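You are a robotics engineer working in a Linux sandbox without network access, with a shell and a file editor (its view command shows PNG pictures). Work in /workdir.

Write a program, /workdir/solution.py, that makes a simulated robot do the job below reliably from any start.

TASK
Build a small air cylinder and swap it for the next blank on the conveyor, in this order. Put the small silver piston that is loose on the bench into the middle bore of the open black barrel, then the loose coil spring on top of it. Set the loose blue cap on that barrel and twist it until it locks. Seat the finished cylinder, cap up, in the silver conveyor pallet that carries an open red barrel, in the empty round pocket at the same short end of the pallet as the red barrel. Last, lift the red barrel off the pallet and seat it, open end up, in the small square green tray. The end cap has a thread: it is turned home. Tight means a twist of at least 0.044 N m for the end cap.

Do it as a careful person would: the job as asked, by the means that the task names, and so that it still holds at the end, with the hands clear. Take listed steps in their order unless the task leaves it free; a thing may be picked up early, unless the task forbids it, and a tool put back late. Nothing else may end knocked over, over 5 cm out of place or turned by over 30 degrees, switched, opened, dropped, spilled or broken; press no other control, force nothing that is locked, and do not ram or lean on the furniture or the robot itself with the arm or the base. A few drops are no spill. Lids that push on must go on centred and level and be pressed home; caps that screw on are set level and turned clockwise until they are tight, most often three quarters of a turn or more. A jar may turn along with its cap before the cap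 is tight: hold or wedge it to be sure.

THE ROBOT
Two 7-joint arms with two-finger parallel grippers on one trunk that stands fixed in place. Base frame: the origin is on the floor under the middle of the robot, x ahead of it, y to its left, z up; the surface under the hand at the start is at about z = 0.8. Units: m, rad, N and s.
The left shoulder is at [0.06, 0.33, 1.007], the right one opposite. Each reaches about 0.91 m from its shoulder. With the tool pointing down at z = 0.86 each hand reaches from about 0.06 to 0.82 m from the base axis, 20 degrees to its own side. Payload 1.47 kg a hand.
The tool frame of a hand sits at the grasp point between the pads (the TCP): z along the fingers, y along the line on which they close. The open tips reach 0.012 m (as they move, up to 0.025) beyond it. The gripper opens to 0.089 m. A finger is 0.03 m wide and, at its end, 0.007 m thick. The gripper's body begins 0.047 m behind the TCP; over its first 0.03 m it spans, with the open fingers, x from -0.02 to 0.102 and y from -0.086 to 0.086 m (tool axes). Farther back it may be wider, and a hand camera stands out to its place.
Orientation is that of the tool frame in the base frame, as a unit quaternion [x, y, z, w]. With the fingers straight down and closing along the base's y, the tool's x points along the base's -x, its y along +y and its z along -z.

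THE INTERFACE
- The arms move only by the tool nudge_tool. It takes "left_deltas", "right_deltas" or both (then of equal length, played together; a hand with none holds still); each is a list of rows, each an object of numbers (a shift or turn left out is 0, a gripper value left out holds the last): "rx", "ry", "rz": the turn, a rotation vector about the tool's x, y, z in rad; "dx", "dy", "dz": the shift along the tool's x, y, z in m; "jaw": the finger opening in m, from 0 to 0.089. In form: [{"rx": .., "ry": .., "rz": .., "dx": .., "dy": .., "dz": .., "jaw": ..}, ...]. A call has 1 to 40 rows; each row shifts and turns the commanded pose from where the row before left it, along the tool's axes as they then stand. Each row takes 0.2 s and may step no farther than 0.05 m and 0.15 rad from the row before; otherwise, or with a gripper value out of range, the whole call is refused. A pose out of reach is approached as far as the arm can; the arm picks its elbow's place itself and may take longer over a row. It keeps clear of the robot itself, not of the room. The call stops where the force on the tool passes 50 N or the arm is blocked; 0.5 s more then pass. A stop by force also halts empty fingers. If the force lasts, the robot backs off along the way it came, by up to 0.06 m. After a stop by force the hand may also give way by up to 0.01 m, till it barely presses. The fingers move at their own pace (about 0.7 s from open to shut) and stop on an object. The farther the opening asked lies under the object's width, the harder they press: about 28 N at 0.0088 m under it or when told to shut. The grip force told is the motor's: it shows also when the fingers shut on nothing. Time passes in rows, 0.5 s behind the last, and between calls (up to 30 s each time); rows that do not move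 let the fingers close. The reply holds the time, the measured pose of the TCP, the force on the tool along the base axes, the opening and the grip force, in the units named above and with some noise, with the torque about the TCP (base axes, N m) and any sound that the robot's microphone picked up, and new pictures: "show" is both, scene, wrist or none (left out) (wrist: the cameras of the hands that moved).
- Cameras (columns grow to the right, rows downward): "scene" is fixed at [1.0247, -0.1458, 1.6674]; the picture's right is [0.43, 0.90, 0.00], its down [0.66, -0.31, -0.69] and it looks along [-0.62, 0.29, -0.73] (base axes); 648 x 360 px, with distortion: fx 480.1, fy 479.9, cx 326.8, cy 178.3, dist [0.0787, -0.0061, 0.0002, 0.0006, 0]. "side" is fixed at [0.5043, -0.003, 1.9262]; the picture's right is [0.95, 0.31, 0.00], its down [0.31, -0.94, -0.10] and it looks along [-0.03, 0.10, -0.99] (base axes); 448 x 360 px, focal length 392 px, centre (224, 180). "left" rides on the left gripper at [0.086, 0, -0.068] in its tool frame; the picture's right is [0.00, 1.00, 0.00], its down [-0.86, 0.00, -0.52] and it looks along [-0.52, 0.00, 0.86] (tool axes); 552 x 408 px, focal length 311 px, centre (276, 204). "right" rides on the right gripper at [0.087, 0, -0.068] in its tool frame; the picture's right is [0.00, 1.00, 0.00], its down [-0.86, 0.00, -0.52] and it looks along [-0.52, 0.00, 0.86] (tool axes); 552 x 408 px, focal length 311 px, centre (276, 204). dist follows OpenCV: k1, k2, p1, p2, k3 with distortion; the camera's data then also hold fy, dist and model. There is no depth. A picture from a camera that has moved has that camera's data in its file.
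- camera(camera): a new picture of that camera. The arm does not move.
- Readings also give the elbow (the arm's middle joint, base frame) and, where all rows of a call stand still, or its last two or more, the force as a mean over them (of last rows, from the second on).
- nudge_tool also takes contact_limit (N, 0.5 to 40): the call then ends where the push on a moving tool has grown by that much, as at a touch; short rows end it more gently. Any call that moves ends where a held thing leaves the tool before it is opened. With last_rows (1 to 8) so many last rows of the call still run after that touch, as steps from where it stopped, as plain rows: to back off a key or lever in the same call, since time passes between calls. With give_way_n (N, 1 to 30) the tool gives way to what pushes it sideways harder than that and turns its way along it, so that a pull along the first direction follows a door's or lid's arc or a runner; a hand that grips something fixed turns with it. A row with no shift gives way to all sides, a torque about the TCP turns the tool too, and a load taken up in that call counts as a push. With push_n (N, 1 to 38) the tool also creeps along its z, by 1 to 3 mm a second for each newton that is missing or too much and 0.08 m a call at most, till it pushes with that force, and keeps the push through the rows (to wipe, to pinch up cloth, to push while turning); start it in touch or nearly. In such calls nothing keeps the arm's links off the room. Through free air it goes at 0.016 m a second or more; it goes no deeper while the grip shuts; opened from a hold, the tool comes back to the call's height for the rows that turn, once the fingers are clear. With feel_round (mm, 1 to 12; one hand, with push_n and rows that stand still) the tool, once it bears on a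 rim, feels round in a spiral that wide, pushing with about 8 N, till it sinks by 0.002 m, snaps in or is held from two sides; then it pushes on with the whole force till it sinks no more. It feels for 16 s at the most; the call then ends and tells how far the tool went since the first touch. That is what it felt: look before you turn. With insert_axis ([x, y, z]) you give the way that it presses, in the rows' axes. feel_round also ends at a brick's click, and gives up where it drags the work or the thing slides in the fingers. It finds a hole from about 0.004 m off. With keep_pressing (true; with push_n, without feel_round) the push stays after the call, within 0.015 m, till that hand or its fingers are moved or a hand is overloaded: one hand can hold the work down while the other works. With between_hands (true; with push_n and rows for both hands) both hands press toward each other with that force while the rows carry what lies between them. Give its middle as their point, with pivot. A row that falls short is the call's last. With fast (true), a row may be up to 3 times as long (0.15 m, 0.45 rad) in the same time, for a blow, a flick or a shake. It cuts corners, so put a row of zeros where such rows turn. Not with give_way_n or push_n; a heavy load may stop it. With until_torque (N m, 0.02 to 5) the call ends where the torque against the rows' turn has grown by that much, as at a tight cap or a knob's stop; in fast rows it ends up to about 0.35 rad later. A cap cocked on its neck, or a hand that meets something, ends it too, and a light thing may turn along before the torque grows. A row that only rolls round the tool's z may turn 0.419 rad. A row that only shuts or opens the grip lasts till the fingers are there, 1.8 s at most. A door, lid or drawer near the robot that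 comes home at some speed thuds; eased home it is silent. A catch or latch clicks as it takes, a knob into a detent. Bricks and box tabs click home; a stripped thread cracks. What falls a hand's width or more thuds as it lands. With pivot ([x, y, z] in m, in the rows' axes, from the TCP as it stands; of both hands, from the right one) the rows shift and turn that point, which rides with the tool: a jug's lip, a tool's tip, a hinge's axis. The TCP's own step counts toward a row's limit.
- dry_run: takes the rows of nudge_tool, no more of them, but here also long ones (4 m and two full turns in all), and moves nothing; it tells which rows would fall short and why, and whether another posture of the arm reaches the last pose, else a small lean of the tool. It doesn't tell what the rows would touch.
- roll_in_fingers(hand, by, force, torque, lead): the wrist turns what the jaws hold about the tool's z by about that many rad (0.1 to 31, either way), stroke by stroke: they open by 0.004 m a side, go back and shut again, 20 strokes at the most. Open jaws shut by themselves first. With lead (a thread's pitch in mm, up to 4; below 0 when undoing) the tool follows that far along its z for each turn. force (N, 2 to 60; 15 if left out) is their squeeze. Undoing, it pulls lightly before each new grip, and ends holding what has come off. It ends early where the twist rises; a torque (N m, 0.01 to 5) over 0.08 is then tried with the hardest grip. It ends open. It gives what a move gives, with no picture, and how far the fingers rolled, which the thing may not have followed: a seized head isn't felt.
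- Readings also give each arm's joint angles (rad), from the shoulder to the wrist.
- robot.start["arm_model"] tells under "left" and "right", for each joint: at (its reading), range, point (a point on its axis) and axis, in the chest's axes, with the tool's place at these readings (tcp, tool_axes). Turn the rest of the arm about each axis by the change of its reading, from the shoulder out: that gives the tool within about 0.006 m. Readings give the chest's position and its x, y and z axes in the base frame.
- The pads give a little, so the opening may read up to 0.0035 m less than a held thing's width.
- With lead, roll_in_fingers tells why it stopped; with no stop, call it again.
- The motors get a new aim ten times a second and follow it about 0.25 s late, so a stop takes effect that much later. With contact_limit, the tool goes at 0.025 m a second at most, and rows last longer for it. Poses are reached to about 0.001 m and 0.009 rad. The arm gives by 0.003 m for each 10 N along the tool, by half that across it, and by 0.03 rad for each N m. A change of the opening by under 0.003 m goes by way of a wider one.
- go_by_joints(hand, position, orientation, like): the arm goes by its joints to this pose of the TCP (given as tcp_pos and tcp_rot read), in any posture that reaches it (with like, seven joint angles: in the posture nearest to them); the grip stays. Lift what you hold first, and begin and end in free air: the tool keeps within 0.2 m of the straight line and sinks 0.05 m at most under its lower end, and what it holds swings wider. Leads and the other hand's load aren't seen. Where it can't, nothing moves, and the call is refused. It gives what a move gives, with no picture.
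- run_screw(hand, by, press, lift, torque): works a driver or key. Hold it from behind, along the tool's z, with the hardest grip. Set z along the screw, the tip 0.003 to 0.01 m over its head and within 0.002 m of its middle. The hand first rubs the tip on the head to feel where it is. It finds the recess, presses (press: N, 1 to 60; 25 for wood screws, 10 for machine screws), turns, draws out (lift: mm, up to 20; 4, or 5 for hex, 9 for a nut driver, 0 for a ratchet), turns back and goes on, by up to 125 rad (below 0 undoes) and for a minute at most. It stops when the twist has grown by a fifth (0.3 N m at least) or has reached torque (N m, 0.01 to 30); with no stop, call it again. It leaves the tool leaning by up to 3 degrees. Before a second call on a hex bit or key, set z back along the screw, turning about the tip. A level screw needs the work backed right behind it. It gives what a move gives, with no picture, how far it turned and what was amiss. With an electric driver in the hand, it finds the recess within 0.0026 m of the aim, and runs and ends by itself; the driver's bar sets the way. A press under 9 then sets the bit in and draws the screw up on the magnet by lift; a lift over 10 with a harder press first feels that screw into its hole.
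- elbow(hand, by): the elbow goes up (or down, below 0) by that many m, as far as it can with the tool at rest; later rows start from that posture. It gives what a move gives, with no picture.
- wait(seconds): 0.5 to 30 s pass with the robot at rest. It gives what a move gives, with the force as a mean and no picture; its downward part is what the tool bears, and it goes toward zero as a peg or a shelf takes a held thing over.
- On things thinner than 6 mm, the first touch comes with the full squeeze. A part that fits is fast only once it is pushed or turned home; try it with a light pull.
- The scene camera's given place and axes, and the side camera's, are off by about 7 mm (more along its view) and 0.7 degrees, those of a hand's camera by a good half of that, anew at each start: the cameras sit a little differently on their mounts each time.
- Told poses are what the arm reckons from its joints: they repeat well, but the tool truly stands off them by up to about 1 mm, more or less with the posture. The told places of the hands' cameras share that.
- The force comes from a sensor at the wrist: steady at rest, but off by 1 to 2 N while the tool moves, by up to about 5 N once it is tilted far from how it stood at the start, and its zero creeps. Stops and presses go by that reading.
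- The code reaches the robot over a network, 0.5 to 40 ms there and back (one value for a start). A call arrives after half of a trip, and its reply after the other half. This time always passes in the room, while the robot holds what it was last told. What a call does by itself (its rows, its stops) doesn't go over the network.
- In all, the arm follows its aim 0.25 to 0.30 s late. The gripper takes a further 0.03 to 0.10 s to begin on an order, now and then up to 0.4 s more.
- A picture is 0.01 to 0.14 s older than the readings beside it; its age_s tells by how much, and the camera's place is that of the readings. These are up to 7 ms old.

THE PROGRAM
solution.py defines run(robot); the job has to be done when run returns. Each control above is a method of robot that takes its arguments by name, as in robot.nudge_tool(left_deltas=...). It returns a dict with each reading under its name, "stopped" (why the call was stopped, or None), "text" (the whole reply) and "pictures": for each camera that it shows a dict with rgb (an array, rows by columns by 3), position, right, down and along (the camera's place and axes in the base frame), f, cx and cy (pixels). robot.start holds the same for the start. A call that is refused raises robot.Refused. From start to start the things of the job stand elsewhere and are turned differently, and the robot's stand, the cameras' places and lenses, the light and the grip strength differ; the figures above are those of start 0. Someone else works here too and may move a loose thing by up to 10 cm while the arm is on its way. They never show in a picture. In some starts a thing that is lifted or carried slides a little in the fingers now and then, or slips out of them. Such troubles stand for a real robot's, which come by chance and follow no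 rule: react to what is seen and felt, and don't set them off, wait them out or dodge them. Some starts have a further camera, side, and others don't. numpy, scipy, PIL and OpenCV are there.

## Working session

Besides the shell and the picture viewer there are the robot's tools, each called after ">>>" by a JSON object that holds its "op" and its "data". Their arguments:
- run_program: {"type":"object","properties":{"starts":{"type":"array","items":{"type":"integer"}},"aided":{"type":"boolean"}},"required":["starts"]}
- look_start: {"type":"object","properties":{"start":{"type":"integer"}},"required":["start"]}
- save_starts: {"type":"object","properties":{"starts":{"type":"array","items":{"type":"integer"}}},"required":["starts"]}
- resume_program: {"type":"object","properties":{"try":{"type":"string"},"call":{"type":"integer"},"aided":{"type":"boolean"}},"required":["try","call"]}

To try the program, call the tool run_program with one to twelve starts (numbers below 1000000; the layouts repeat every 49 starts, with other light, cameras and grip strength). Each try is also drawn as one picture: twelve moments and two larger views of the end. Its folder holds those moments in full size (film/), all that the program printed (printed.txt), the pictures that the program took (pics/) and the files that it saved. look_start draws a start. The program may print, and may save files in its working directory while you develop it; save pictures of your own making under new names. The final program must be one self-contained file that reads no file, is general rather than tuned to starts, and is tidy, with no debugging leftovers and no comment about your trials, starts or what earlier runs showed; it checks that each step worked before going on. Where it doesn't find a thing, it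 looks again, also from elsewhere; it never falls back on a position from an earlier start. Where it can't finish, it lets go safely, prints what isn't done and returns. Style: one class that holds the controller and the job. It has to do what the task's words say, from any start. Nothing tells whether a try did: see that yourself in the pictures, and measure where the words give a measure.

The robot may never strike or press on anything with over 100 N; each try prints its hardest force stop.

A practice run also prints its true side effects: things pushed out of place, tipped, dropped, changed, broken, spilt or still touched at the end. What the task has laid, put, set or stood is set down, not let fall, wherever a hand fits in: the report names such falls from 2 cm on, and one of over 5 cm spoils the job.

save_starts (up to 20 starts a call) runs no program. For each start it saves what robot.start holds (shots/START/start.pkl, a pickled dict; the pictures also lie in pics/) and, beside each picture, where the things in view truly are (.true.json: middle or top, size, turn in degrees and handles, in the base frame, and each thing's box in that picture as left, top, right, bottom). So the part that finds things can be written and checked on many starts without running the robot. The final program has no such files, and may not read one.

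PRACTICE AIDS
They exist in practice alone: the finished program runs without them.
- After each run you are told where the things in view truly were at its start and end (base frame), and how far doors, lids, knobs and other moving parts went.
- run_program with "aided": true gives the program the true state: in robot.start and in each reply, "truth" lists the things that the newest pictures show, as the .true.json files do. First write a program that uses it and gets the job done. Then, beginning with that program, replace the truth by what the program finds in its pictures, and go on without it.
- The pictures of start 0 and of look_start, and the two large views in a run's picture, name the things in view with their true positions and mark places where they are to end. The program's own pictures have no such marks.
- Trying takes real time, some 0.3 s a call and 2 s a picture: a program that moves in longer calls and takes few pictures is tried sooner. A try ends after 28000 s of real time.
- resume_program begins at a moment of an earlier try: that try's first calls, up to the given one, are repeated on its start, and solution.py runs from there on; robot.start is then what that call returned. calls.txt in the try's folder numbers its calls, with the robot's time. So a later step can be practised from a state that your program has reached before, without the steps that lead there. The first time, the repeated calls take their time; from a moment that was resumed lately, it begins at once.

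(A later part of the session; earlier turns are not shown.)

```bash
cd /workdir; ls; ls dev; wc -l dev/main.py dev/dbg.py; sed -n 1,420p dev/main.py
```

```text
dev
pics
runs
shots
solution.py
start0
base.py
brief.py
cal.py
cal2.py
dbg.py
e1.py
e10.py
e11.py
e2.py
e3.py
e4.py
e5.py
e6.py
e7.py
e8.py
e9.py
edit.py
f1.py
lib.py
logsheet.py
main.py
main_v1.py
main_v2.py
rings.py
sheet.py
silver.npy
t.py
t2.py
tab.py
vis.py
x1.py
x2.py
zoom.py
  824 dev/main.py
  135 dev/dbg.py
  959 total
"""Builds an air cylinder on the bench and swaps it for the blank on the conveyor pallet."""
from contextlib import suppress
from types import SimpleNamespace

import cv2
import numpy as np
from scipy.optimize import least_squares
from scipy.spatial.transform import Rotation

UP = np.array([0.0, 0.0, 1.0])
LEVEL = np.array([1.0, 1.0, 0.0])
BENCH = 0.8
AHEAD = np.array([0.45, 0.0, BENCH])
SIDE = {'left': 1, 'right': -1}
STILL = {'dx': 0.0}
OPEN = 0.089
TIPS_TOGETHER = 0.022
CAMERA = np.array([0.087, 0.0, -0.068])
ATTEMPTS = 10


def part(name, **facts):
    """A thing's sizes in m, measured up from its base. A coloured thing is known by its silhouette from `foot`
    to `height`, a silver one by `rings` of (radius, height). It may stand at `levels` over the bench. From afar
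    it scores at `least` so much, from near about `usual`. It is gripped `depth` under its top and `forward` of
    the fingers' middle. In the hand it is found by its `face`, and in the barrel by the ring that it `shows`."""
    plain = dict(colour=None, rings=None, square=False, foot=0.0, levels=(0.0,), least=0.36, usual=1.0,
                 forward=0.0, face=None)
    return SimpleNamespace(**{**plain, 'name': name, **facts})


PISTON = part('piston', width=0.008, height=0.022, depth=0.007, forward=0.007, least=0.07, usual=0.39,
              rings=[(0.0079, 0.001), (0.0079, 0.004), (0.004, 0.022), (0.0015, 0.0225)], shows=(0.0025, 0.0245),
              face=part('rod end', rings=[(0.0015, 0.0225)]))
SPRING = part('spring', width=0.0153, height=0.016, depth=0.006, least=0.07, usual=0.46,
              rings=[(0.0078, 0.002), (0.0078, 0.014)], shows=(0.0071, 0.023))
BARREL = part('black barrel', colour='black', width=0.04, height=0.025)
CAP = part('cap', colour='blue', width=0.04, foot=0.005, height=0.008, depth=0.0035)
CYLINDER = part('cylinder', colour='blue', width=0.04, foot=0.026, height=0.029, depth=0.015)
BLANK = part('red barrel', colour='red', width=0.04, foot=0.006, height=0.025, depth=0.011, least=0.2,
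             levels=(0.145, 0.185), face=part('whole barrel', colour='red', width=0.04, height=0.025))
TRAY = part('tray', colour='green', width=0.06, height=0.01, square=True)
POCKET = part('pocket', rings=[(0.021, 0.007)], height=0.007)
SILVER = (PISTON, SPRING)


def lookalikes(thing):
    return SILVER if thing in SILVER else (thing,)


# Geometry

def turn(vector):
    return Rotation.from_rotvec(vector).as_matrix()


def angle_between(a, b):
    return Rotation.from_matrix(a.T @ b).magnitude()


def flat_distance(a, b):
    return float(np.hypot(a[0] - b[0], a[1] - b[1]))


def shoulder(hand):
    return np.array([0.06, 0.33 * SIDE[hand], 1.007])


def tip_reach(jaw):
    """How far the fingertips reach beyond the TCP at this opening."""
    return np.sqrt(0.055 ** 2 - (jaw / 2 - 0.009) ** 2) - 0.030


def arm_reach(z, tilt):
    """How far from its shoulder an arm can hold the TCP at this height, with the tool tilted outward."""
    wrist = z + 0.247 * np.cos(tilt) - 0.076 * np.sin(tilt) - 1.007
    return np.sqrt(0.635 ** 2 - wrist ** 2) + 0.247 * np.sin(tilt) + 0.076 * np.cos(tilt)


# Pictures

def as_view(picture, mount):
    rgb = picture['rgb'].astype(np.float32)
    axes = np.column_stack([picture['right'], picture['down'], picture['along']])
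    view = SimpleNamespace(rgb=rgb, shade=cv2.GaussianBlur(np.log(rgb.mean(2) + 20), (0, 0), 0.6),
                           f=picture['f'], centre=np.array([picture['cx'], picture['cy']]) - 0.5,
                           told_origin=np.array(picture['position'], float),
                           told_axes=Rotation.from_matrix(axes).as_matrix())
    return mounted(view, mount)


def mounted(view, mount):
    """The view with its camera shifted and turned on its mount."""
    view.origin = view.told_origin + view.told_axes @ mount[:3]
    view.axes = view.told_axes @ turn(mount[3:6])
    return view


def project(view, points):
    local = (points - view.origin) @ view.axes
    return view.centre + view.f * local[..., :2] / local[..., 2:]


def sample(image, pixels):
    """The picture's values at a grid of pixels; NaN outside of it."""
    return cv2.remap(image, pixels.astype(np.float32), None, cv2.INTER_CUBIC, borderValue=np.nan)


def from_above(view, image, centre, half, cell):
    """The picture laid on the level plane through `centre`; columns run along x, rows along y."""
    n = int(round(half / cell))
    plane = np.column_stack([[cell, 0, 0], [0, cell, 0], centre - [n * cell, n * cell, 0] - view.origin])
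    lens = np.array([[view.f, 0, view.centre[0]], [0, view.f, view.centre[1]], [0, 0, 1]])
    return cv2.warpPerspective(image, lens @ view.axes.T @ plane, (2 * n + 1,) * 2,
                               flags=cv2.INTER_LINEAR | cv2.WARP_INVERSE_MAP, borderValue=np.nan)


def channel(view, colour):
    """A grey picture in which things of this colour are bright."""
    r, g, b = np.moveaxis(view.rgb, 2, 0)
    return {'black': -r, 'blue': b - 1.3 * r, 'red': r - g, 'green': g - (r + b) / 2}[colour]


def tinted(view, colour):
    """1 where the picture has this colour, 0 elsewhere."""
    r, g, b = np.moveaxis(cv2.GaussianBlur(view.rgb, (0, 0), 1.0) + 6, 2, 0)
    return {'black': np.maximum(g, b) < 0.33 * np.percentile(g, 85), 'blue': (b > 1.7 * r) & (b > 1.3 * g),
            'red': r > 1.5 * np.maximum(g, b), 'green': g > 1.15 * np.maximum(r, b)}[colour].astype(np.float32)


def detail(view):
    """Near 1 where the picture has fine detail; near 0 on plain faces and along straight seams."""
    corners = np.abs(cv2.cornerMinEigenVal(view.shade, 5))
    return corners / (corners + 0.022 ** 2 + 6 * np.percentile(corners, 15))


def slopes(flat):
    return np.nan_to_num(cv2.Sobel(flat, -1, 1, 0) + 1j * cv2.Sobel(flat, -1, 0, 1)) / 8


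def ring_mean(flat, inner, outer, cell, unseen=0.0):
    """For each cell, the mean over a ring round it."""
    n = int(outer / cell) + 1
    radius = np.hypot(*np.mgrid[-n:n + 1, -n:n + 1]) * cell
    kernel = ((radius >= inner) & (radius <= outer)).astype(np.float32)
    return cv2.filter2D(np.nan_to_num(flat, nan=unseen), -1, kernel / kernel.sum())


def peaks(score, centre, cell, count=1, apart=0.02):
    """The best cells of a score laid round `centre`, as (place, score)."""
    score, found = np.array(score, np.float32), []
    for _ in range(count):
        row, column = np.unravel_index(score.argmax(), score.shape)
        found.append((centre + np.array([column - len(score) // 2, row - len(score) // 2, 0]) * cell, score.max()))
        cv2.circle(score, (int(column), int(row)), int(apart / cell), -1, -1)
    return found


def ring_scores(view, rings, centre, half, cell):
    """For each place round `centre`, how well the picture's edges follow these (radius, height) rings."""
    pixel = np.linalg.norm(view.origin - centre) / view.f
    scores = []
    for radius, height in rings:
        n = int(np.ceil((radius + 2 * pixel) / cell))
        slope = slopes(from_above(view, view.shade, centre + height * UP, (round(half / cell) + n) * cell, cell))
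        edge = slope ** 2 / (np.abs(slope) ** 2 + (0.03 * cell / pixel) ** 2)
        y, x = np.mgrid[-n:n + 1, -n:n + 1] * cell
        weight = np.exp(-0.5 * ((np.hypot(x, y) - radius) / (0.6 * pixel)) ** 2)
        kernel = weight / weight.sum() * np.exp(2j * np.arctan2(y, x))
        score = cv2.filter2D(edge.real, -1, kernel.real) + cv2.filter2D(edge.imag, -1, kernel.imag)
        scores.append(score[n:-n, n:-n])
    return np.mean(scores, 0)


def patch_scores(view, thing, centre, half, cell):
    """For each place round `centre`, how much it looks like a lone patch of the thing's colour and size."""
    radius, n = thing.width / 2, int(1.1 * thing.width / cell) + 1
    flat = from_above(view, tinted(view, thing.colour), centre + (thing.foot + thing.height) / 2 * UP,
                      (round(half / cell) + n) * cell, cell)
    score = ring_mean(flat, 0.35 * radius, radius, cell) - ring_mean(flat, 1.3 * radius, 2.2 * radius, cell, 0.3)
    return score[n:-n, n:-n]


def outline(view, thing, place):
    """Points on an upright thing's silhouette, from its base, with tangents and outward normals."""
    radius, eye = thing.width / 2, view.origin - place
    angle, along = np.linspace(0, 2 * np.pi, 72, endpoint=False), np.zeros(72)
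    if thing.square:
        slope = slopes(from_above(view, channel(view, thing.colour), place, 0.8 * thing.width, 0.001))
        yaw = np.angle(np.sum(slope ** 4 / (np.abs(slope) ** 2 + 1))) / 4
        angle, along = yaw + np.repeat(np.arange(4), 18) * np.pi / 2, np.tile(np.linspace(-0.85, 0.85, 18), 4) * radius
    outward = np.column_stack([np.cos(angle), np.sin(angle), 0 * angle])
    tangent = np.cross(UP, outward)
    heights = np.where(outward @ eye > radius, thing.foot, thing.height)
    points = radius * outward + along[:, None] * tangent + heights[:, None] * UP
    distance = np.hypot(*eye[:2])
    if distance > 1.2 * radius and thing.height - thing.foot > 0.015:
        angle = np.arctan2(eye[1], eye[0]) + np.repeat([-1, 1], 6) * np.arccos(radius / distance)
        sides = np.column_stack([np.cos(angle), np.sin(angle), 0 * angle])
        heights = np.tile(np.linspace(thing.foot, thing.height, 8)[1:-1], 2)
        points = np.vstack([points, radius * sides + heights[:, None] * UP])
        outward, tangent = np.vstack([outward, sides]), np.vstack([tangent, np.tile(UP, (12, 1))])
    return points, tangent, outward


def find_edges(view, thing, place, reach):
    """The silhouette's points and, for each, the strongest edge within `reach` pixels of where it should show."""
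    points, tangent, outward = outline(view, thing, place)
    pixels = project(view, place + points)
    normal = (project(view, place + points + 1e-4 * tangent) - pixels) @ [[0, -1], [1, 0]]
    normal *= np.sign(np.sum((project(view, place + points + 1e-4 * outward) - pixels) * normal, 1))[:, None]
    normal /= np.linalg.norm(normal, axis=1, keepdims=True) + 1e-12
    steps = np.arange(-reach - 1, reach + 1.01, 0.125)
    profile = sample(channel(view, thing.colour), pixels[:, None] + steps[:, None] * normal[:, None])
    drop = np.nan_to_num(profile[:, :-16] - profile[:, 16:])
    found = pixels + steps[8:-8][drop.argmax(1), None] * normal
    clear = drop.max(1) > max(8.0, 0.25 * np.percentile(drop.max(1), 75))
    return SimpleNamespace(view=view, points=points[clear], pixels=found[clear], normal=normal[clear], count=len(clear))


def edge_misses(edges, place, bias):
    return np.concatenate([np.sum((e.pixels - project(e.view, place + e.points)) * e.normal, 1) - bias for e in edges])


def fit_outline(views, thing, guess, half, free_height):
    """Fits a thing's place to its silhouettes; also tells the share of the outline that agrees."""
    place, bias, share = np.array(guess, float), 0.0, 0.0
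    for reach in (max(3.0, min(half, 0.005) * views[0].f / np.linalg.norm(views[0].origin - place)), 3, 2):
        edges = [find_edges(v, thing, place, reach) for v in views]
        if sum(len(e.points) for e in edges) < 12:
            return place, 0.0

        def misses(x):
            return np.r_[edge_misses(edges, place + x[:3] / 1000, x[3]), x[2:] * [0.02 if free_height else 1e3, 2]]
        result = least_squares(misses, [0, 0, 0, bias], loss='cauchy', f_scale=reach / 4)
        place, bias = place + result.x[:3] / 1000, result.x[3]
        share = np.sum(np.abs(result.fun[:-2]) < 1.0) / sum(e.count for e in edges)
    return (place if free_height else np.r_[place[:2], guess[2]]), float(share)


def fit_rings(views, rings, guess, half):
    cell = max(half / 100, np.linalg.norm(views[0].origin - guess) / views[0].f / 4)
    return peaks(np.mean([ring_scores(view, rings, guess, half, cell) for view in views], 0), guess, cell)[0]


def fit(views, thing, guess, half, free_height=False):
    """A thing's place within about `half` of a guess, and how well it fits there, from 0 to 1."""
    if thing.rings:
        return fit_rings(views, thing.rings, guess, half)
    starts = [guess]
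    if half > 0.005:
        starts.append(peaks(sum(patch_scores(view, thing, guess, half, 0.001) for view in views), guess, 0.001)[0][0])
        starts.append(fit_rings(views, [(thing.width / 2, thing.height)], guess, half)[0])
    return max((fit_outline(views, thing, start, half, free_height) for start in starts), key=lambda item: item[1])


def fit_mount(views, thing, guess):
    """Fits the camera's offset on its mount together with the place of a round thing seen in all views."""
    places, x = [fit([view], thing, guess, 0.02, True)[0] for view in views], np.zeros(9)
    for reach in (4, 3, 2):
        edges = [find_edges(view, thing, place, reach) for view, place in zip(views, places)]

        def misses(y):
            for view in views:
                mounted(view, y[:6] / 1000)
            return np.r_[edge_misses(edges, guess + np.r_[y[6:8], 0] / 1000, y[8]), y[:6] / [2, 2, 2, 3.5, 3.5, 3.5]]
        result = least_squares(misses, x, loss='cauchy', f_scale=reach ** 2 / 8)
        x = result.x
        places = [guess + np.r_[x[6:8], 0] / 1000] * len(views)
    return x[:6] / 1000, places[0], float(np.sum(np.abs(result.fun[:-6]) < 1.2) / sum(e.count for e in edges))


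def speck_scores(view, busy, centre, half, cell):
    """For each place round `centre`, how much it looks like a small shiny thing on the plain bright bench."""
    shade = from_above(view, view.shade, centre, half, cell)
    bright = (shade > cv2.dilate(cv2.blur(np.nan_to_num(shade), (7, 7)), np.ones((31, 31))) - 0.5).astype(np.float32)
    return (ring_mean(busy, 0, 0.008, cell) * (1 - ring_mean(busy, 0.015, 0.022, cell, 0.3))
            * ring_mean(bright, 0, 0.008, cell) * ring_mean(bright, 0.012, 0.03, cell))


def spot(view, thing):
    """The places where a view from high up seems to show the thing."""
    found, cell, half = [], 0.0015, 0.45
    for level in thing.levels:
        centre = (view.origin + 0.3 * view.axes[:, 2]) * LEVEL + (BENCH + level) * UP
        busy = from_above(view, detail(view), centre + 0.008 * UP, half, cell)
        score = (speck_scores(view, busy, centre, half, cell) if thing in SILVER
                 else patch_scores(view, thing, centre, half, cell))
        inner = max(0.85 * thing.width, 0.025)
        score *= 1 - ring_mean(busy, inner, inner + 0.025, cell, 0.3)
        for place, likeness in peaks(score, centre, cell, 8 if thing in SILVER else 3, max(thing.width, 0.02)):
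            if likeness > 0.15:
                fits = [fit([view], kind, place, 0.005, len(thing.levels) > 1) for kind in lookalikes(thing)]
                place, match = max(fits, key=lambda item: item[1])
                if likeness * match > thing.least and abs(place[2] - centre[2]) < 0.03:
                    found.append(SimpleNamespace(place=place, score=likeness * match, view=view))
    return found


def clutter(view, place, width, axes):
    """How much stands where the fingers would come down on a thing of this width."""
    cell, n = 0.002, 40
    busy, dark = (np.nan_to_num(from_above(view, image, place + 0.02 * UP, n * cell, cell))
                  for image in (detail(view), tinted(view, 'black')))
    flat = ring_mean(np.maximum(busy, cv2.morphologyEx(dark, cv2.MORPH_OPEN, np.ones((6, 6)))), 0, 0.01, cell)
    across = axes[:, 1] * (width / 2 + 0.016)
    fingers = np.array([[side * across + x * np.cross(axes[:, 1], UP) for x in (-0.01, 0, 0.01)] for side in (-1, 1)])
    return float(sample(flat, n + fingers[..., :2] / cell).mean())


def glint(view, place, radius, height):
    """The usual brightness along a level ring, which may be a little wider or narrower than told."""
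    angle = np.linspace(0, 2 * np.pi, 40, endpoint=False)
    ring = np.column_stack([np.cos(angle), np.sin(angle), 0 * angle])
    points = place + height * UP + ring * (radius + np.array([-0.0008, 0, 0.0008]))[:, None, None]
    return float(np.median(sample(view.shade, project(view, points)).max(0)))


class CylinderJob:
    """Drives the two arms through the job, looking before and after each step."""

    def __init__(self, robot):
        self.robot = robot
        self.reading = dict(robot.start)
        self.hand, self.tilt, self.strained = None, 0.0, False
        self.goal = {hand: self.pose(hand) for hand in SIDE}
        self.held, self.depot, self.offered = None, None, None
        self.mount, self.view, self.overviews = {}, None, []
        self.places, self.last_seen, self.vacant = {}, {}, []
        self.attempt = 0
        for hand in SIDE:
            self.keep(as_view(robot.start['pictures'][hand], np.zeros(6)), 150)

    # Moving

    def pose(self, hand=None):
        hand = hand or self.hand
        return (np.array(self.reading[hand + '_tcp_pos'], float),
                Rotation.from_quat(self.reading[hand + '_tcp_rot']).as_matrix())

    def bearing(self, place):
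        x, y, _ = place - shoulder(self.hand)
        return np.arctan2(y, x)

    def facing(self, place, swing, tilt=0.0):
        """Fingers-down tool axes with the camera `swing` degrees round from the shoulder's side of a place."""
        heading = self.bearing(place) + SIDE[self.hand] * np.radians(swing)
        return turn(heading * UP) @ turn([0, tilt, 0]) @ np.diag([-1.0, 1.0, -1.0])

    def stance(self, place, swing=0):
        """The tool axes for work at a place; a tilted tool points away from the shoulder."""
        return self.facing(place, (180 if self.tilt else 70) + swing, self.tilt)

    def heading(self, place, axes, wrist=0.0):
        """The heading of tool axes, unwrapped to lie near the one that this angle of the last joint gives."""
        near = self.bearing(place) + np.pi + SIDE[self.hand] * wrist
        return near + (np.arctan2(-axes[0, 1], axes[1, 1]) - near + np.pi) % (2 * np.pi) - np.pi

    def in_reach(self, place, axes):
        """The nearest place at the same height where the arm can hold these axes."""
        out = (place - shoulder(self.hand)) * LEVEL
        distance = np.linalg.norm(out)
        return place + out * (np.clip(distance, 0.2, arm_reach(place[2], np.arcsin(axes[2, 0]))) / distance - 1)

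    def nudge(self, rows, **options):
        """Plays rows; tells whether they were stopped early."""
        reply = self.robot.nudge_tool(**{self.hand + '_deltas': rows}, **options)
        self.reading.update(reply)
        self.strained = 'out of reach' in reply['text']
        if reply['stopped'] or self.strained or 'push_n' in options:
            self.goal[self.hand] = self.pose()
        if self.held and not self.holds(self.held.thing):
            name, self.held = self.held.thing.name, None
            raise RuntimeError(f'the {name} slipped out of the fingers')
        if self.strained:
            raise RuntimeError('a pose is out of reach')
        return bool(reply['stopped'])

    def move(self, place, axes=None, jaw=None, step=None, rest=0, **options):
        """Moves the TCP along a straight line; tells whether it was stopped on the way."""
        start, first = self.goal[self.hand]
        wrist = self.reading[self.hand + '_joint angles'][6]
        swing = 0.0 if axes is None else self.heading(place, axes) - self.heading(start, first, wrist)
        axes = first if axes is None else axes
        lean = Rotation.from_matrix(first.T @ turn(-swing * UP) @ axes).as_rotvec()
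        step = step or (0.025 if self.held else 0.04)
        count = int(max(np.linalg.norm(place - start) / step, (abs(swing) + np.linalg.norm(lean)) / 0.14)) + 1
        path = [turn(swing * s * UP) @ first @ turn(lean * s) for s in np.linspace(0, 1, count + 1)]
        rows = []
        for before, after in zip(path, path[1:]):
            values = np.r_[before.T @ (place - start) / count, Rotation.from_matrix(before.T @ after).as_rotvec()]
            rows.append(dict(zip(('dx', 'dy', 'dz', 'rx', 'ry', 'rz'), values.tolist())))
        if jaw is not None:
            rows[0]['jaw'] = float(jaw)
        rows += [STILL] * rest
        self.goal[self.hand] = (np.array(place, float), axes)
        return any(self.nudge(rows[i:i + 40], **options) for i in range(0, len(rows), 40))

    def sweep(self, place, axes=None, jaw=None, **options):
        """Moves through what should be free air."""
        if self.move(place, axes, jaw, **options):
            raise RuntimeError('the hand was stopped on its way')

    def go(self, place, axes=None, jaw=None):
        """Moves through free air and comes to rest; takes up any offset that a touch left in the commanded pose."""
        for _ in range(2):
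            self.sweep(place, axes, jaw, rest=2)
            (at, now), axes = self.pose(), self.goal[self.hand][1]
            if np.linalg.norm(at - place) < 0.0014 and angle_between(now, axes) < 0.012:
                return
            self.goal[self.hand] = (at, now)

    def lift(self, distance):
        self.sweep(self.goal[self.hand][0] + distance * UP, step=0.012)

    def lower(self, distance, force, step=0.001):
        """Goes straight down till something is touched; tells whether it was."""
        return self.move(self.goal[self.hand][0] - distance * UP, step=step, contact_limit=force)

    def hang(self):
```

```bash
cd /workdir; sed -n 420,900p dev/main.py
```

```text
    def hang(self):
        """How far the fingertips, or what they hold, hang under the TCP."""
        return max(0.025, -(self.goal[self.hand][1] @ self.held.point)[2] if self.held else 0.0)

    def travel(self, place, axes, jaw=None):
        """Goes to a pose over whatever lies between: the parts on the bench, or the conveyor."""
        start, first = self.goal[self.hand]
        clear = BENCH + self.hang() + (0.22 if max(start[2], place[2]) > BENCH + 0.18 else 0.05)
        if start[2] < clear - 0.002:
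            self.sweep(self.in_reach(np.r_[start[:2], clear], first))
        if place[2] < clear - 0.002:
            self.sweep(self.in_reach(np.r_[place[:2], clear], axes), axes, jaw)
        self.go(place, axes, jaw)

    def set_jaw(self, jaw):
        self.nudge([{'jaw': float(jaw)}] + [STILL] * 3)

    def park(self):
        """Takes the hand up and out to its own side."""
        place = shoulder(self.hand) + [0.27, 0.23 * SIDE[self.hand], 0.2]
        self.travel(place, self.facing(place, 120), OPEN)

    def unwind(self):
        """Takes an arm that ran out of reach up and, by its joints, back to the posture that it started in."""
        (at, axes), first = self.pose(), self.robot.start
        with suppress(RuntimeError):
            self.sweep(self.in_reach(np.r_[at[:2], max(at[2], BENCH + 0.3)], axes))
        if self.pose()[0][2] > BENCH + 0.25:
            self.reading.update(self.robot.go_by_joints(
                hand=self.hand, position=first[self.hand + '_tcp_pos'], orientation=first[self.hand + '_tcp_rot'],
                like=first[self.hand + '_joint angles']))
            self.goal[self.hand] = self.pose()

    def use(self, hand):
        """Makes this the working hand, with the other one parked."""
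        if hand != self.hand:
            self.hand = 'left' if hand == 'right' else 'right'
            self.park()
            self.hand = hand

    def use_hand_for(self, *things, tilts=(0.0,)):
        """Takes the hand that reaches all these things, with the least tilt of the tool that lets it."""
        places = [self.find(thing) for thing in things]
        for tilt in tilts:
            spare = {hand: min(arm_reach(p[2] + 0.1, tilt) - flat_distance(p, shoulder(hand)) for p in places)
                     for hand in SIDE}
            hand = self.hand if spare[self.hand] > 0.08 else max(SIDE, key=spare.get)
            if spare[hand] > 0.03:
                self.use(hand)
                self.tilt = tilt
                return
        raise RuntimeError('no hand reaches that far')

    # Looking

    def look(self):
        picture = self.robot.camera(camera=self.hand)['pictures'][self.hand]
        self.view = as_view(picture, self.mount.get(self.hand, np.zeros(6)))
        return self.view

    def look_at(self, place, axes, height, slant=None, aside=0.0):
        """Takes a picture with the TCP `height` over a place, or shifted so that the line of sight has this slant."""
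        station = place + height * UP + aside * axes[:, 1]
        if slant is not None:
            ahead, camera = np.cross(axes[:, 1], UP), axes @ CAMERA
            slant = max(slant - np.arcsin(axes[2, 0]), -0.15)
            station -= ahead * (ahead @ camera + (height + camera[2]) * np.tan(slant))
        self.travel(self.in_reach(station, axes), axes, None if self.held else OPEN)
        return self.look()

    def keep(self, view, swing):
        view.swing, view.time = swing, self.reading['time_s']
        self.overviews.append(view)
        return view

    def overview(self, place, swing=60):
        """Takes and keeps a picture of a place's surroundings from a safe height."""
        if not self.held and (not self.hand or flat_distance(place, shoulder(self.hand)) > 0.72):
            self.use(min(SIDE, key=lambda hand: flat_distance(place, shoulder(hand))))
        height = min(0.27, BENCH + 0.38 - place[2])
        return self.keep(self.look_at(place, self.facing(place, swing), height, slant=0.4), swing)

    def is_open(self, lead):
        """Tells whether a lead is in the work space, is no other thing's place and hasn't proved empty."""
        taken = [place for name, place in self.places.items() if name != POCKET.name]
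        empty = [time for place, time in self.vacant if flat_distance(lead.place, place) < 0.015]
        return (lead.place[0] > 0.15 and min(flat_distance(lead.place, shoulder(hand)) for hand in SIDE) < 0.85
                and all(flat_distance(lead.place, place) > 0.015 for place in taken)
                and len(empty) < 2 and all(time < lead.view.time for time in empty))

    def search(self, thing):
        """Finds a place on which two views from high up agree: by the pictures at hand, then by a look all round."""
        middle = self.last_seen.get(thing.name, self.places.get(BARREL.name, AHEAD))
        level = BENCH + np.median(thing.levels)
        grid = sorted((np.array([x, y, level]) for x in (0.35, 0.55) for y in (-0.3, 0.0, 0.25, 0.5)),
                      key=lambda place: flat_distance(place, middle))
        leads = [lead for view in self.overviews[:2] + self.overviews[2:][-5:] for lead in spot(view, thing)]
        for lookout in [(place, swing) for swing in (60, 150) for place in grid]:
            for _ in range(3):
                lead = max(filter(self.is_open, leads), default=None,
                           key=lambda item: item.score / (1 + (flat_distance(item.place, middle) / 0.3) ** 2))
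                if not lead:
                    break
                fresh = spot(self.overview(lead.place, 210 - lead.view.swing), thing)
                for other in sorted(fresh, key=lambda item: -item.score):
                    if np.linalg.norm(other.place - lead.place) < (0.06 if level > BENCH else 0.018):
                        return other.place
                self.vacant.append((lead.place, self.reading['time_s']))
                leads += fresh
            leads += spot(self.overview(*lookout), thing)
        self.vacant, self.overviews = [], self.overviews[:2]
        raise RuntimeError(f'the {thing.name} is nowhere to be seen')

    def search_pocket(self):
        """Finds the empty pocket next to the red barrel: those at the pallet's other end are twice as far off."""
        blank = self.locate(BLANK)
        for swing in (0, 30, 90 if not self.tilt else -30):
            view = self.look_at(blank, self.stance(blank, swing), 0.16, slant=0.44)
            for place, score in peaks(ring_scores(view, POCKET.rings, blank, 0.09, 0.0004), blank, 0.0004, 4):
                if score > 0.4 and 0.045 < flat_distance(place, blank) < 0.09:
                    return place
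        raise RuntimeError('there is no empty pocket beside the red barrel')

    def find(self, thing):
        """Roughly where a thing's base is."""
        if thing.name not in self.places:
            self.places[thing.name] = self.search_pocket() if thing is POCKET else self.search(thing)
        return self.places[thing.name]

    def forget(self, thing):
        self.last_seen[thing.name] = self.places.pop(thing.name)
        self.vacant.append((self.last_seen[thing.name], self.reading['time_s']))

    def miss(self, thing):
        """Gives up a thing's place and looks round it afresh; returns the trouble to raise."""
        self.forget(thing)
        self.overview(self.last_seen[thing.name])
        return RuntimeError(f'the {thing.name} is not where it was seen')

    def calibrate(self, thing):
        """Finds how this hand's camera sits on its mount, from views all round a thing on the bench."""
        if self.hand in self.mount:
            return
        place = self.find(thing)
        poses = [(50, 0.175, None, -0.04), (50, 0.09, None, 0.0), (110, 0.10, 0.25, 0.0),
                 (170, 0.09, None, 0.0), (170, 0.175, 0.25, 0.04)]
        views = [self.look_at(place, self.facing(place, swing), *pose) for swing, *pose in poses]
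        mount, place, share = fit_mount(views, thing, place)
        if share < 0.72:
            raise self.miss(thing)
        self.mount[self.hand], self.places[thing.name] = mount, place

    def locate(self, thing, swing=0):
        """Takes a close look at a thing and returns just where its base is."""
        place = self.find(thing)
        axes, height = self.stance(place, swing), 0.055 + self.hang() + (0.02 if thing is TRAY else 0.0)
        raised = bool(thing.colour and place[2] > BENCH + 0.002)
        views = [self.look_at(place, self.stance(place, 80), height)] if thing in SILVER else []
        if raised or thing in SILVER:
            views.append(self.look_at(place, axes, height))
        views.append(self.look_at(place, axes, height, slant=0.25))
        fits = [(*fit(views, kind, place, 0.012, raised), kind) for kind in lookalikes(thing)]
        found, score, kind = max(fits, key=lambda item: item[1] / item[2].usual)
        if score < 0.52 * kind.usual:
            raise self.miss(thing)
        del self.places[thing.name]
        self.places[kind.name] = found
        if kind is not thing:
            raise RuntimeError(f'that is the {kind.name}, not the {thing.name}')
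        return found

    def roomiest(self, place, width, swings):
        """Of these swings, the first that keeps the fingers clear of whatever the last picture shows near a place."""
        costs = [clutter(self.view, place, width, self.stance(place, swing)) for swing in swings]
        return next(swing for swing, cost in zip(swings, costs) if cost < min(costs) + 0.03)

    # Handling

    def holds(self, thing):
        opening, force = self.reading[self.hand + '_opening'], self.reading[self.hand + '_grasp_force']
        return -0.004 < opening - thing.width < 0.002 and force > 4

    def held_base(self):
        at, axes = self.pose()
        return at + axes @ self.held.point

    def seen_shift(self):
        """How far the last picture shows the held thing from where it is taken to be, along the tool's axes.
        The fingers hide too much of the spring to tell."""
        thing = self.held.thing
        base, score = fit([self.view], thing.face or thing, self.held_base(), 0.005)
        return self.pose()[1].T @ (base - self.held_base()) * (score > 0.3 and thing is not SPRING)

    def touch_top(self, place, height, axes):
        """Feels with the fingertips for a thing's top; tells how far it is above the height expected."""
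        top = place + (height + tip_reach(TIPS_TOGETHER)) * UP
        self.travel(top + 0.008 * UP, axes, TIPS_TOGETHER)
        return self.pose()[0][2] - top[2] if self.lower(0.012, 2) else -np.inf

    def pick(self, thing):
        """Grips a thing and lifts it."""
        place = self.locate(thing)
        swings = np.roll((0, -30, 30) if self.tilt else (0, 30, 60, 90, 120, 150), -self.attempt)
        swing = self.roomiest(place, thing.width, swings)
        axes = self.stance(place, swing)
        if thing is CAP:
            rise = self.touch_top(place, CAP.height, axes)
            self.lift(0.005)
            if abs(rise) > 0.003:
                raise self.miss(CAP)
            place = place + rise * UP
        tips = np.array([thing.forward - 0.012 * axes[2, 0], 0, tip_reach(thing.width)])
        grip = place + (thing.height - thing.depth) * UP - axes @ tips
        (self.go if thing is CAP else self.travel)(grip + (thing.depth + 0.008) * UP, axes, thing.width + 0.01)
        if self.move(grip, step=0.003, rest=1, contact_limit=3):
            raise RuntimeError(f'the fingers met something on the way to the {thing.name}')
        self.set_jaw(max(thing.width - 0.011, 0.001))
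        if not self.holds(thing):
            self.open_and_leave(thing.width + 0.01)
            raise self.miss(thing)
        at, now = self.pose()
        self.held = SimpleNamespace(thing=thing, point=now.T @ (place - at) * [1, 0, 1], level=place[2])
        if place[2] < BENCH + 0.003:
            self.depot = (place * LEVEL + BENCH * UP, swing)
        self.forget(thing)
        self.lift(0.03)

    def open_and_leave(self, jaw):
        self.set_jaw(jaw)
        self.lift(0.035)

    def release(self):
        thing, self.held = self.held.thing, None
        self.open_and_leave(thing.width + 0.008)

    def put_down(self):
        """Sets the held thing down on the spot of the bench that was cleared last."""
        place, axes = self.depot[0], self.stance(*self.depot)
        self.travel(place + 0.015 * UP - axes @ self.held.point, axes)
        self.lower(0.022, 3)
        self.places[self.held.thing.name] = np.r_[self.held_base()[:2], BENCH]
        self.release()

    def centre(self, place, axes):
        """Brings the held thing's base over a place. The arm's places come in steps of about a millimetre, so
        the last of the miss is taken out by leaning the tool."""
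        for _ in range(6):
            base, (goal, goal_axes) = self.held_base(), self.goal[self.hand]
            miss = (place - base) * LEVEL
            if np.linalg.norm(miss) < 0.00025:
                return
            leaned = turn(np.cross(miss, UP) / (goal - base)[2]) @ goal_axes
            if angle_between(leaned, axes) < 0.025:
                self.sweep(goal, leaned, rest=2)
            else:
                self.sweep(goal + miss + (goal_axes - axes) @ self.held.point * LEVEL, axes, rest=2)

    def insert(self, target, rim, seat, trials, force):
        """Lowers the held thing past a target's `rim` till it bears near the `seat` height, lets go and returns
        the target's place. Tries each (swing, shift) in turn; a shift is a complex number in the tool's x and y.
        A thing that has slid in the fingers, or doesn't go in, is set down to be gripped anew."""
        trouble = f'the {self.held.thing.name} did not go into the {target.name}'
        for swing, shift in trials:
            place = self.locate(target, swing)
            axes, moved = self.stance(place, swing), self.seen_shift()
            if np.linalg.norm(moved) > 0.0022 and self.attempt < ATTEMPTS - 3:
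                trouble = f'the {self.held.thing.name} slid in the fingers'
                break
            self.held.point += moved
            aim = place + shift.real * np.cross(UP, axes[:, 1]) + shift.imag * axes[:, 1]
            self.travel(aim + (rim + 0.012) * UP - axes @ self.held.point, axes)
            if self.lower(0.009, force, step=0.003):
                break
            self.centre(aim, axes)
            touched = self.lower(self.held_base()[2] - place[2] - seat + 0.0045, force)
            height = self.held_base()[2] - place[2]
            if touched and height < (rim + seat) / 2:
                self.release()
                return place
            self.lift(max(rim + 0.01 - height, 0.0))
            if not touched:
                raise self.miss(target)
        self.put_down()
        raise RuntimeError(trouble)

    def take_for(self, thing, target, mark, tilts=(0.0,)):
        """Picks a thing up, unless it is held already, with a hand that also reaches its target."""
        if not self.held:
            self.use_hand_for(target, thing, tilts=tilts)
            self.calibrate(mark)
            self.pick(thing)

    # The job

    def in_bore(self, thing):
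        """Tells whether the piston or the spring shows bright inside the barrel's black sleeve."""
        barrel = self.locate(BARREL)
        return glint(self.view, barrel, *thing.shows) - glint(self.view, barrel, 0.0105, 0.023) > 0.5

    def load(self, thing):
        """Puts the piston or the spring into the barrel's bore, as far as the fingers can follow it."""
        if self.offered is thing and not self.held and self.in_bore(thing):
            return
        self.take_for(thing, BARREL, BARREL)
        self.offered, shifts = thing, 0.0006 * np.array([0, 0, -1, 1, 1j, -1j, -2, 2])
        self.insert(BARREL, 0.023, BARREL.height - thing.height + thing.depth, [(0, s) for s in shifts], 3.5)
        if not self.in_bore(thing):
            raise RuntimeError(f'the {thing.name} does not show in the bore')

    def set_cap(self):
        """Tries the cap on the barrel at one heading after another, till its three lugs drop into the notches."""
        self.take_for(CAP, BARREL, BARREL)
        barrel, rise = self.locate(BARREL), self.held.level - BENCH
        trials = [(self.roomiest(barrel, CAP.width, (swing + start, swing + start + 120)), shift)
                  for start, shift in ((0, 0), (12, 0), (6, -0.0006), (18, 0.0006)) for swing in range(0, 120, 24)]
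        self.places[CYLINDER.name] = self.insert(BARREL, BARREL.height + rise, 0.0218 + rise, trials, 2.5)
        del self.places[BARREL.name]

    def twist(self, rows, push):
        """Presses on the cap and turns it clockwise; tells how far it went, if its resistance stopped it."""
        before = self.pose()[1]
        stopped = self.nudge([STILL] * 6 + [{'rz': 0.035}] * rows, push_n=push, until_torque=0.09)
        return angle_between(before, self.pose()[1]) if stopped else np.inf

    def tighten(self):
        """Turns the cap home with the fingertips on its top, whose push also holds the barrel on the bench."""
        self.use_hand_for(CYLINDER)
        self.calibrate(CYLINDER)
        place = self.locate(CYLINDER)
        rise = self.touch_top(place, CYLINDER.height, self.facing(place, 135 + 35 * SIDE[self.hand]))
        if rise < -0.003:
            raise self.miss(CYLINDER)
        push = min(20 + 6 * self.attempt, 35)
        first, second = self.twist(34, push), self.twist(12, push)
        rise = self.pose()[0][2] - tip_reach(TIPS_TOGETHER) - BENCH - CYLINDER.height
        self.places[CYLINDER.name] = np.r_[self.pose()[0][:2], BENCH]
        self.lift(0.03)
        if first == np.inf or second > 0.09 or rise > 0.0025 or (first < 0.2 and not self.attempt):
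            raise RuntimeError('the cap is not tight yet')

    def seat(self, thing, target, floor):
        """Stands the held thing on the floor of the pocket or the tray, and checks that it stays there."""
        shifts = 0.0012 * np.array([0, -0.5 - 0.8j, -0.5 + 0.8j, 1, -1, 0.5 + 0.8j, 0.5 - 0.8j, 2, -2])
        place = self.insert(target, target.height, floor, [(0, s) for s in shifts], 4) + floor * UP
        self.places[thing.name] = place
        if np.linalg.norm(self.locate(thing) - place) > 0.004:
            raise RuntimeError(f'the {thing.name} does not sit in the {target.name}')

    def seat_cylinder(self):
        if not self.held:
            self.use_hand_for(BLANK, CYLINDER, tilts=(0.0, 0.54, 0.75))
            self.calibrate(CYLINDER)
            self.find(POCKET)
            self.pick(CYLINDER)
        self.seat(CYLINDER, POCKET, 0.0)

    def seat_blank(self):
        self.take_for(BLANK, TRAY, TRAY, tilts=(0.0, 0.54, 0.75))
        self.seat(BLANK, TRAY, 0.004)

    def recover(self):
        """Eases the hand off whatever it met. After repeated trouble it also sets down what it holds."""
        self.goal[self.hand] = self.pose()
        if self.strained:
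            self.unwind()
        elif self.pose()[0][2] < BENCH + 0.22:
            self.lift(0.02)
        if self.held and self.attempt % 3 == 0:
            self.put_down()

    def complete(self, step):
        """Tries a step again and again till it has worked; tells whether it has."""
        for self.attempt in range(ATTEMPTS):
            try:
                if self.attempt and self.hand:
                    self.recover()
                step()
                return True
            except (RuntimeError, self.robot.Refused) as trouble:
                print(f'Trouble: {trouble}.')
        return False

    def withdraw(self):
        """Sets down whatever is still held and takes the hand clear."""
        if self.held:
            self.put_down()
        if self.hand:
            self.park()

    def run(self):
        steps = {'putting the piston into the barrel': lambda: self.load(PISTON),
                 'putting the spring on the piston': lambda: self.load(SPRING),
                 'setting the cap on the barrel': self.set_cap,
                 'tightening the cap': self.tighten,
                 'seating the cylinder in the pallet': self.seat_cylinder,
                 'seating the red barrel in the tray': self.seat_blank}
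        left = list(steps)
        while left and self.complete(steps[left[0]]):
            left.pop(0)
        self.complete(self.withdraw)
        print('Not done: ' + '; '.join(left) + '.' if left else 'The job is done.')


def run(robot):
    CylinderJob(robot).run()
```

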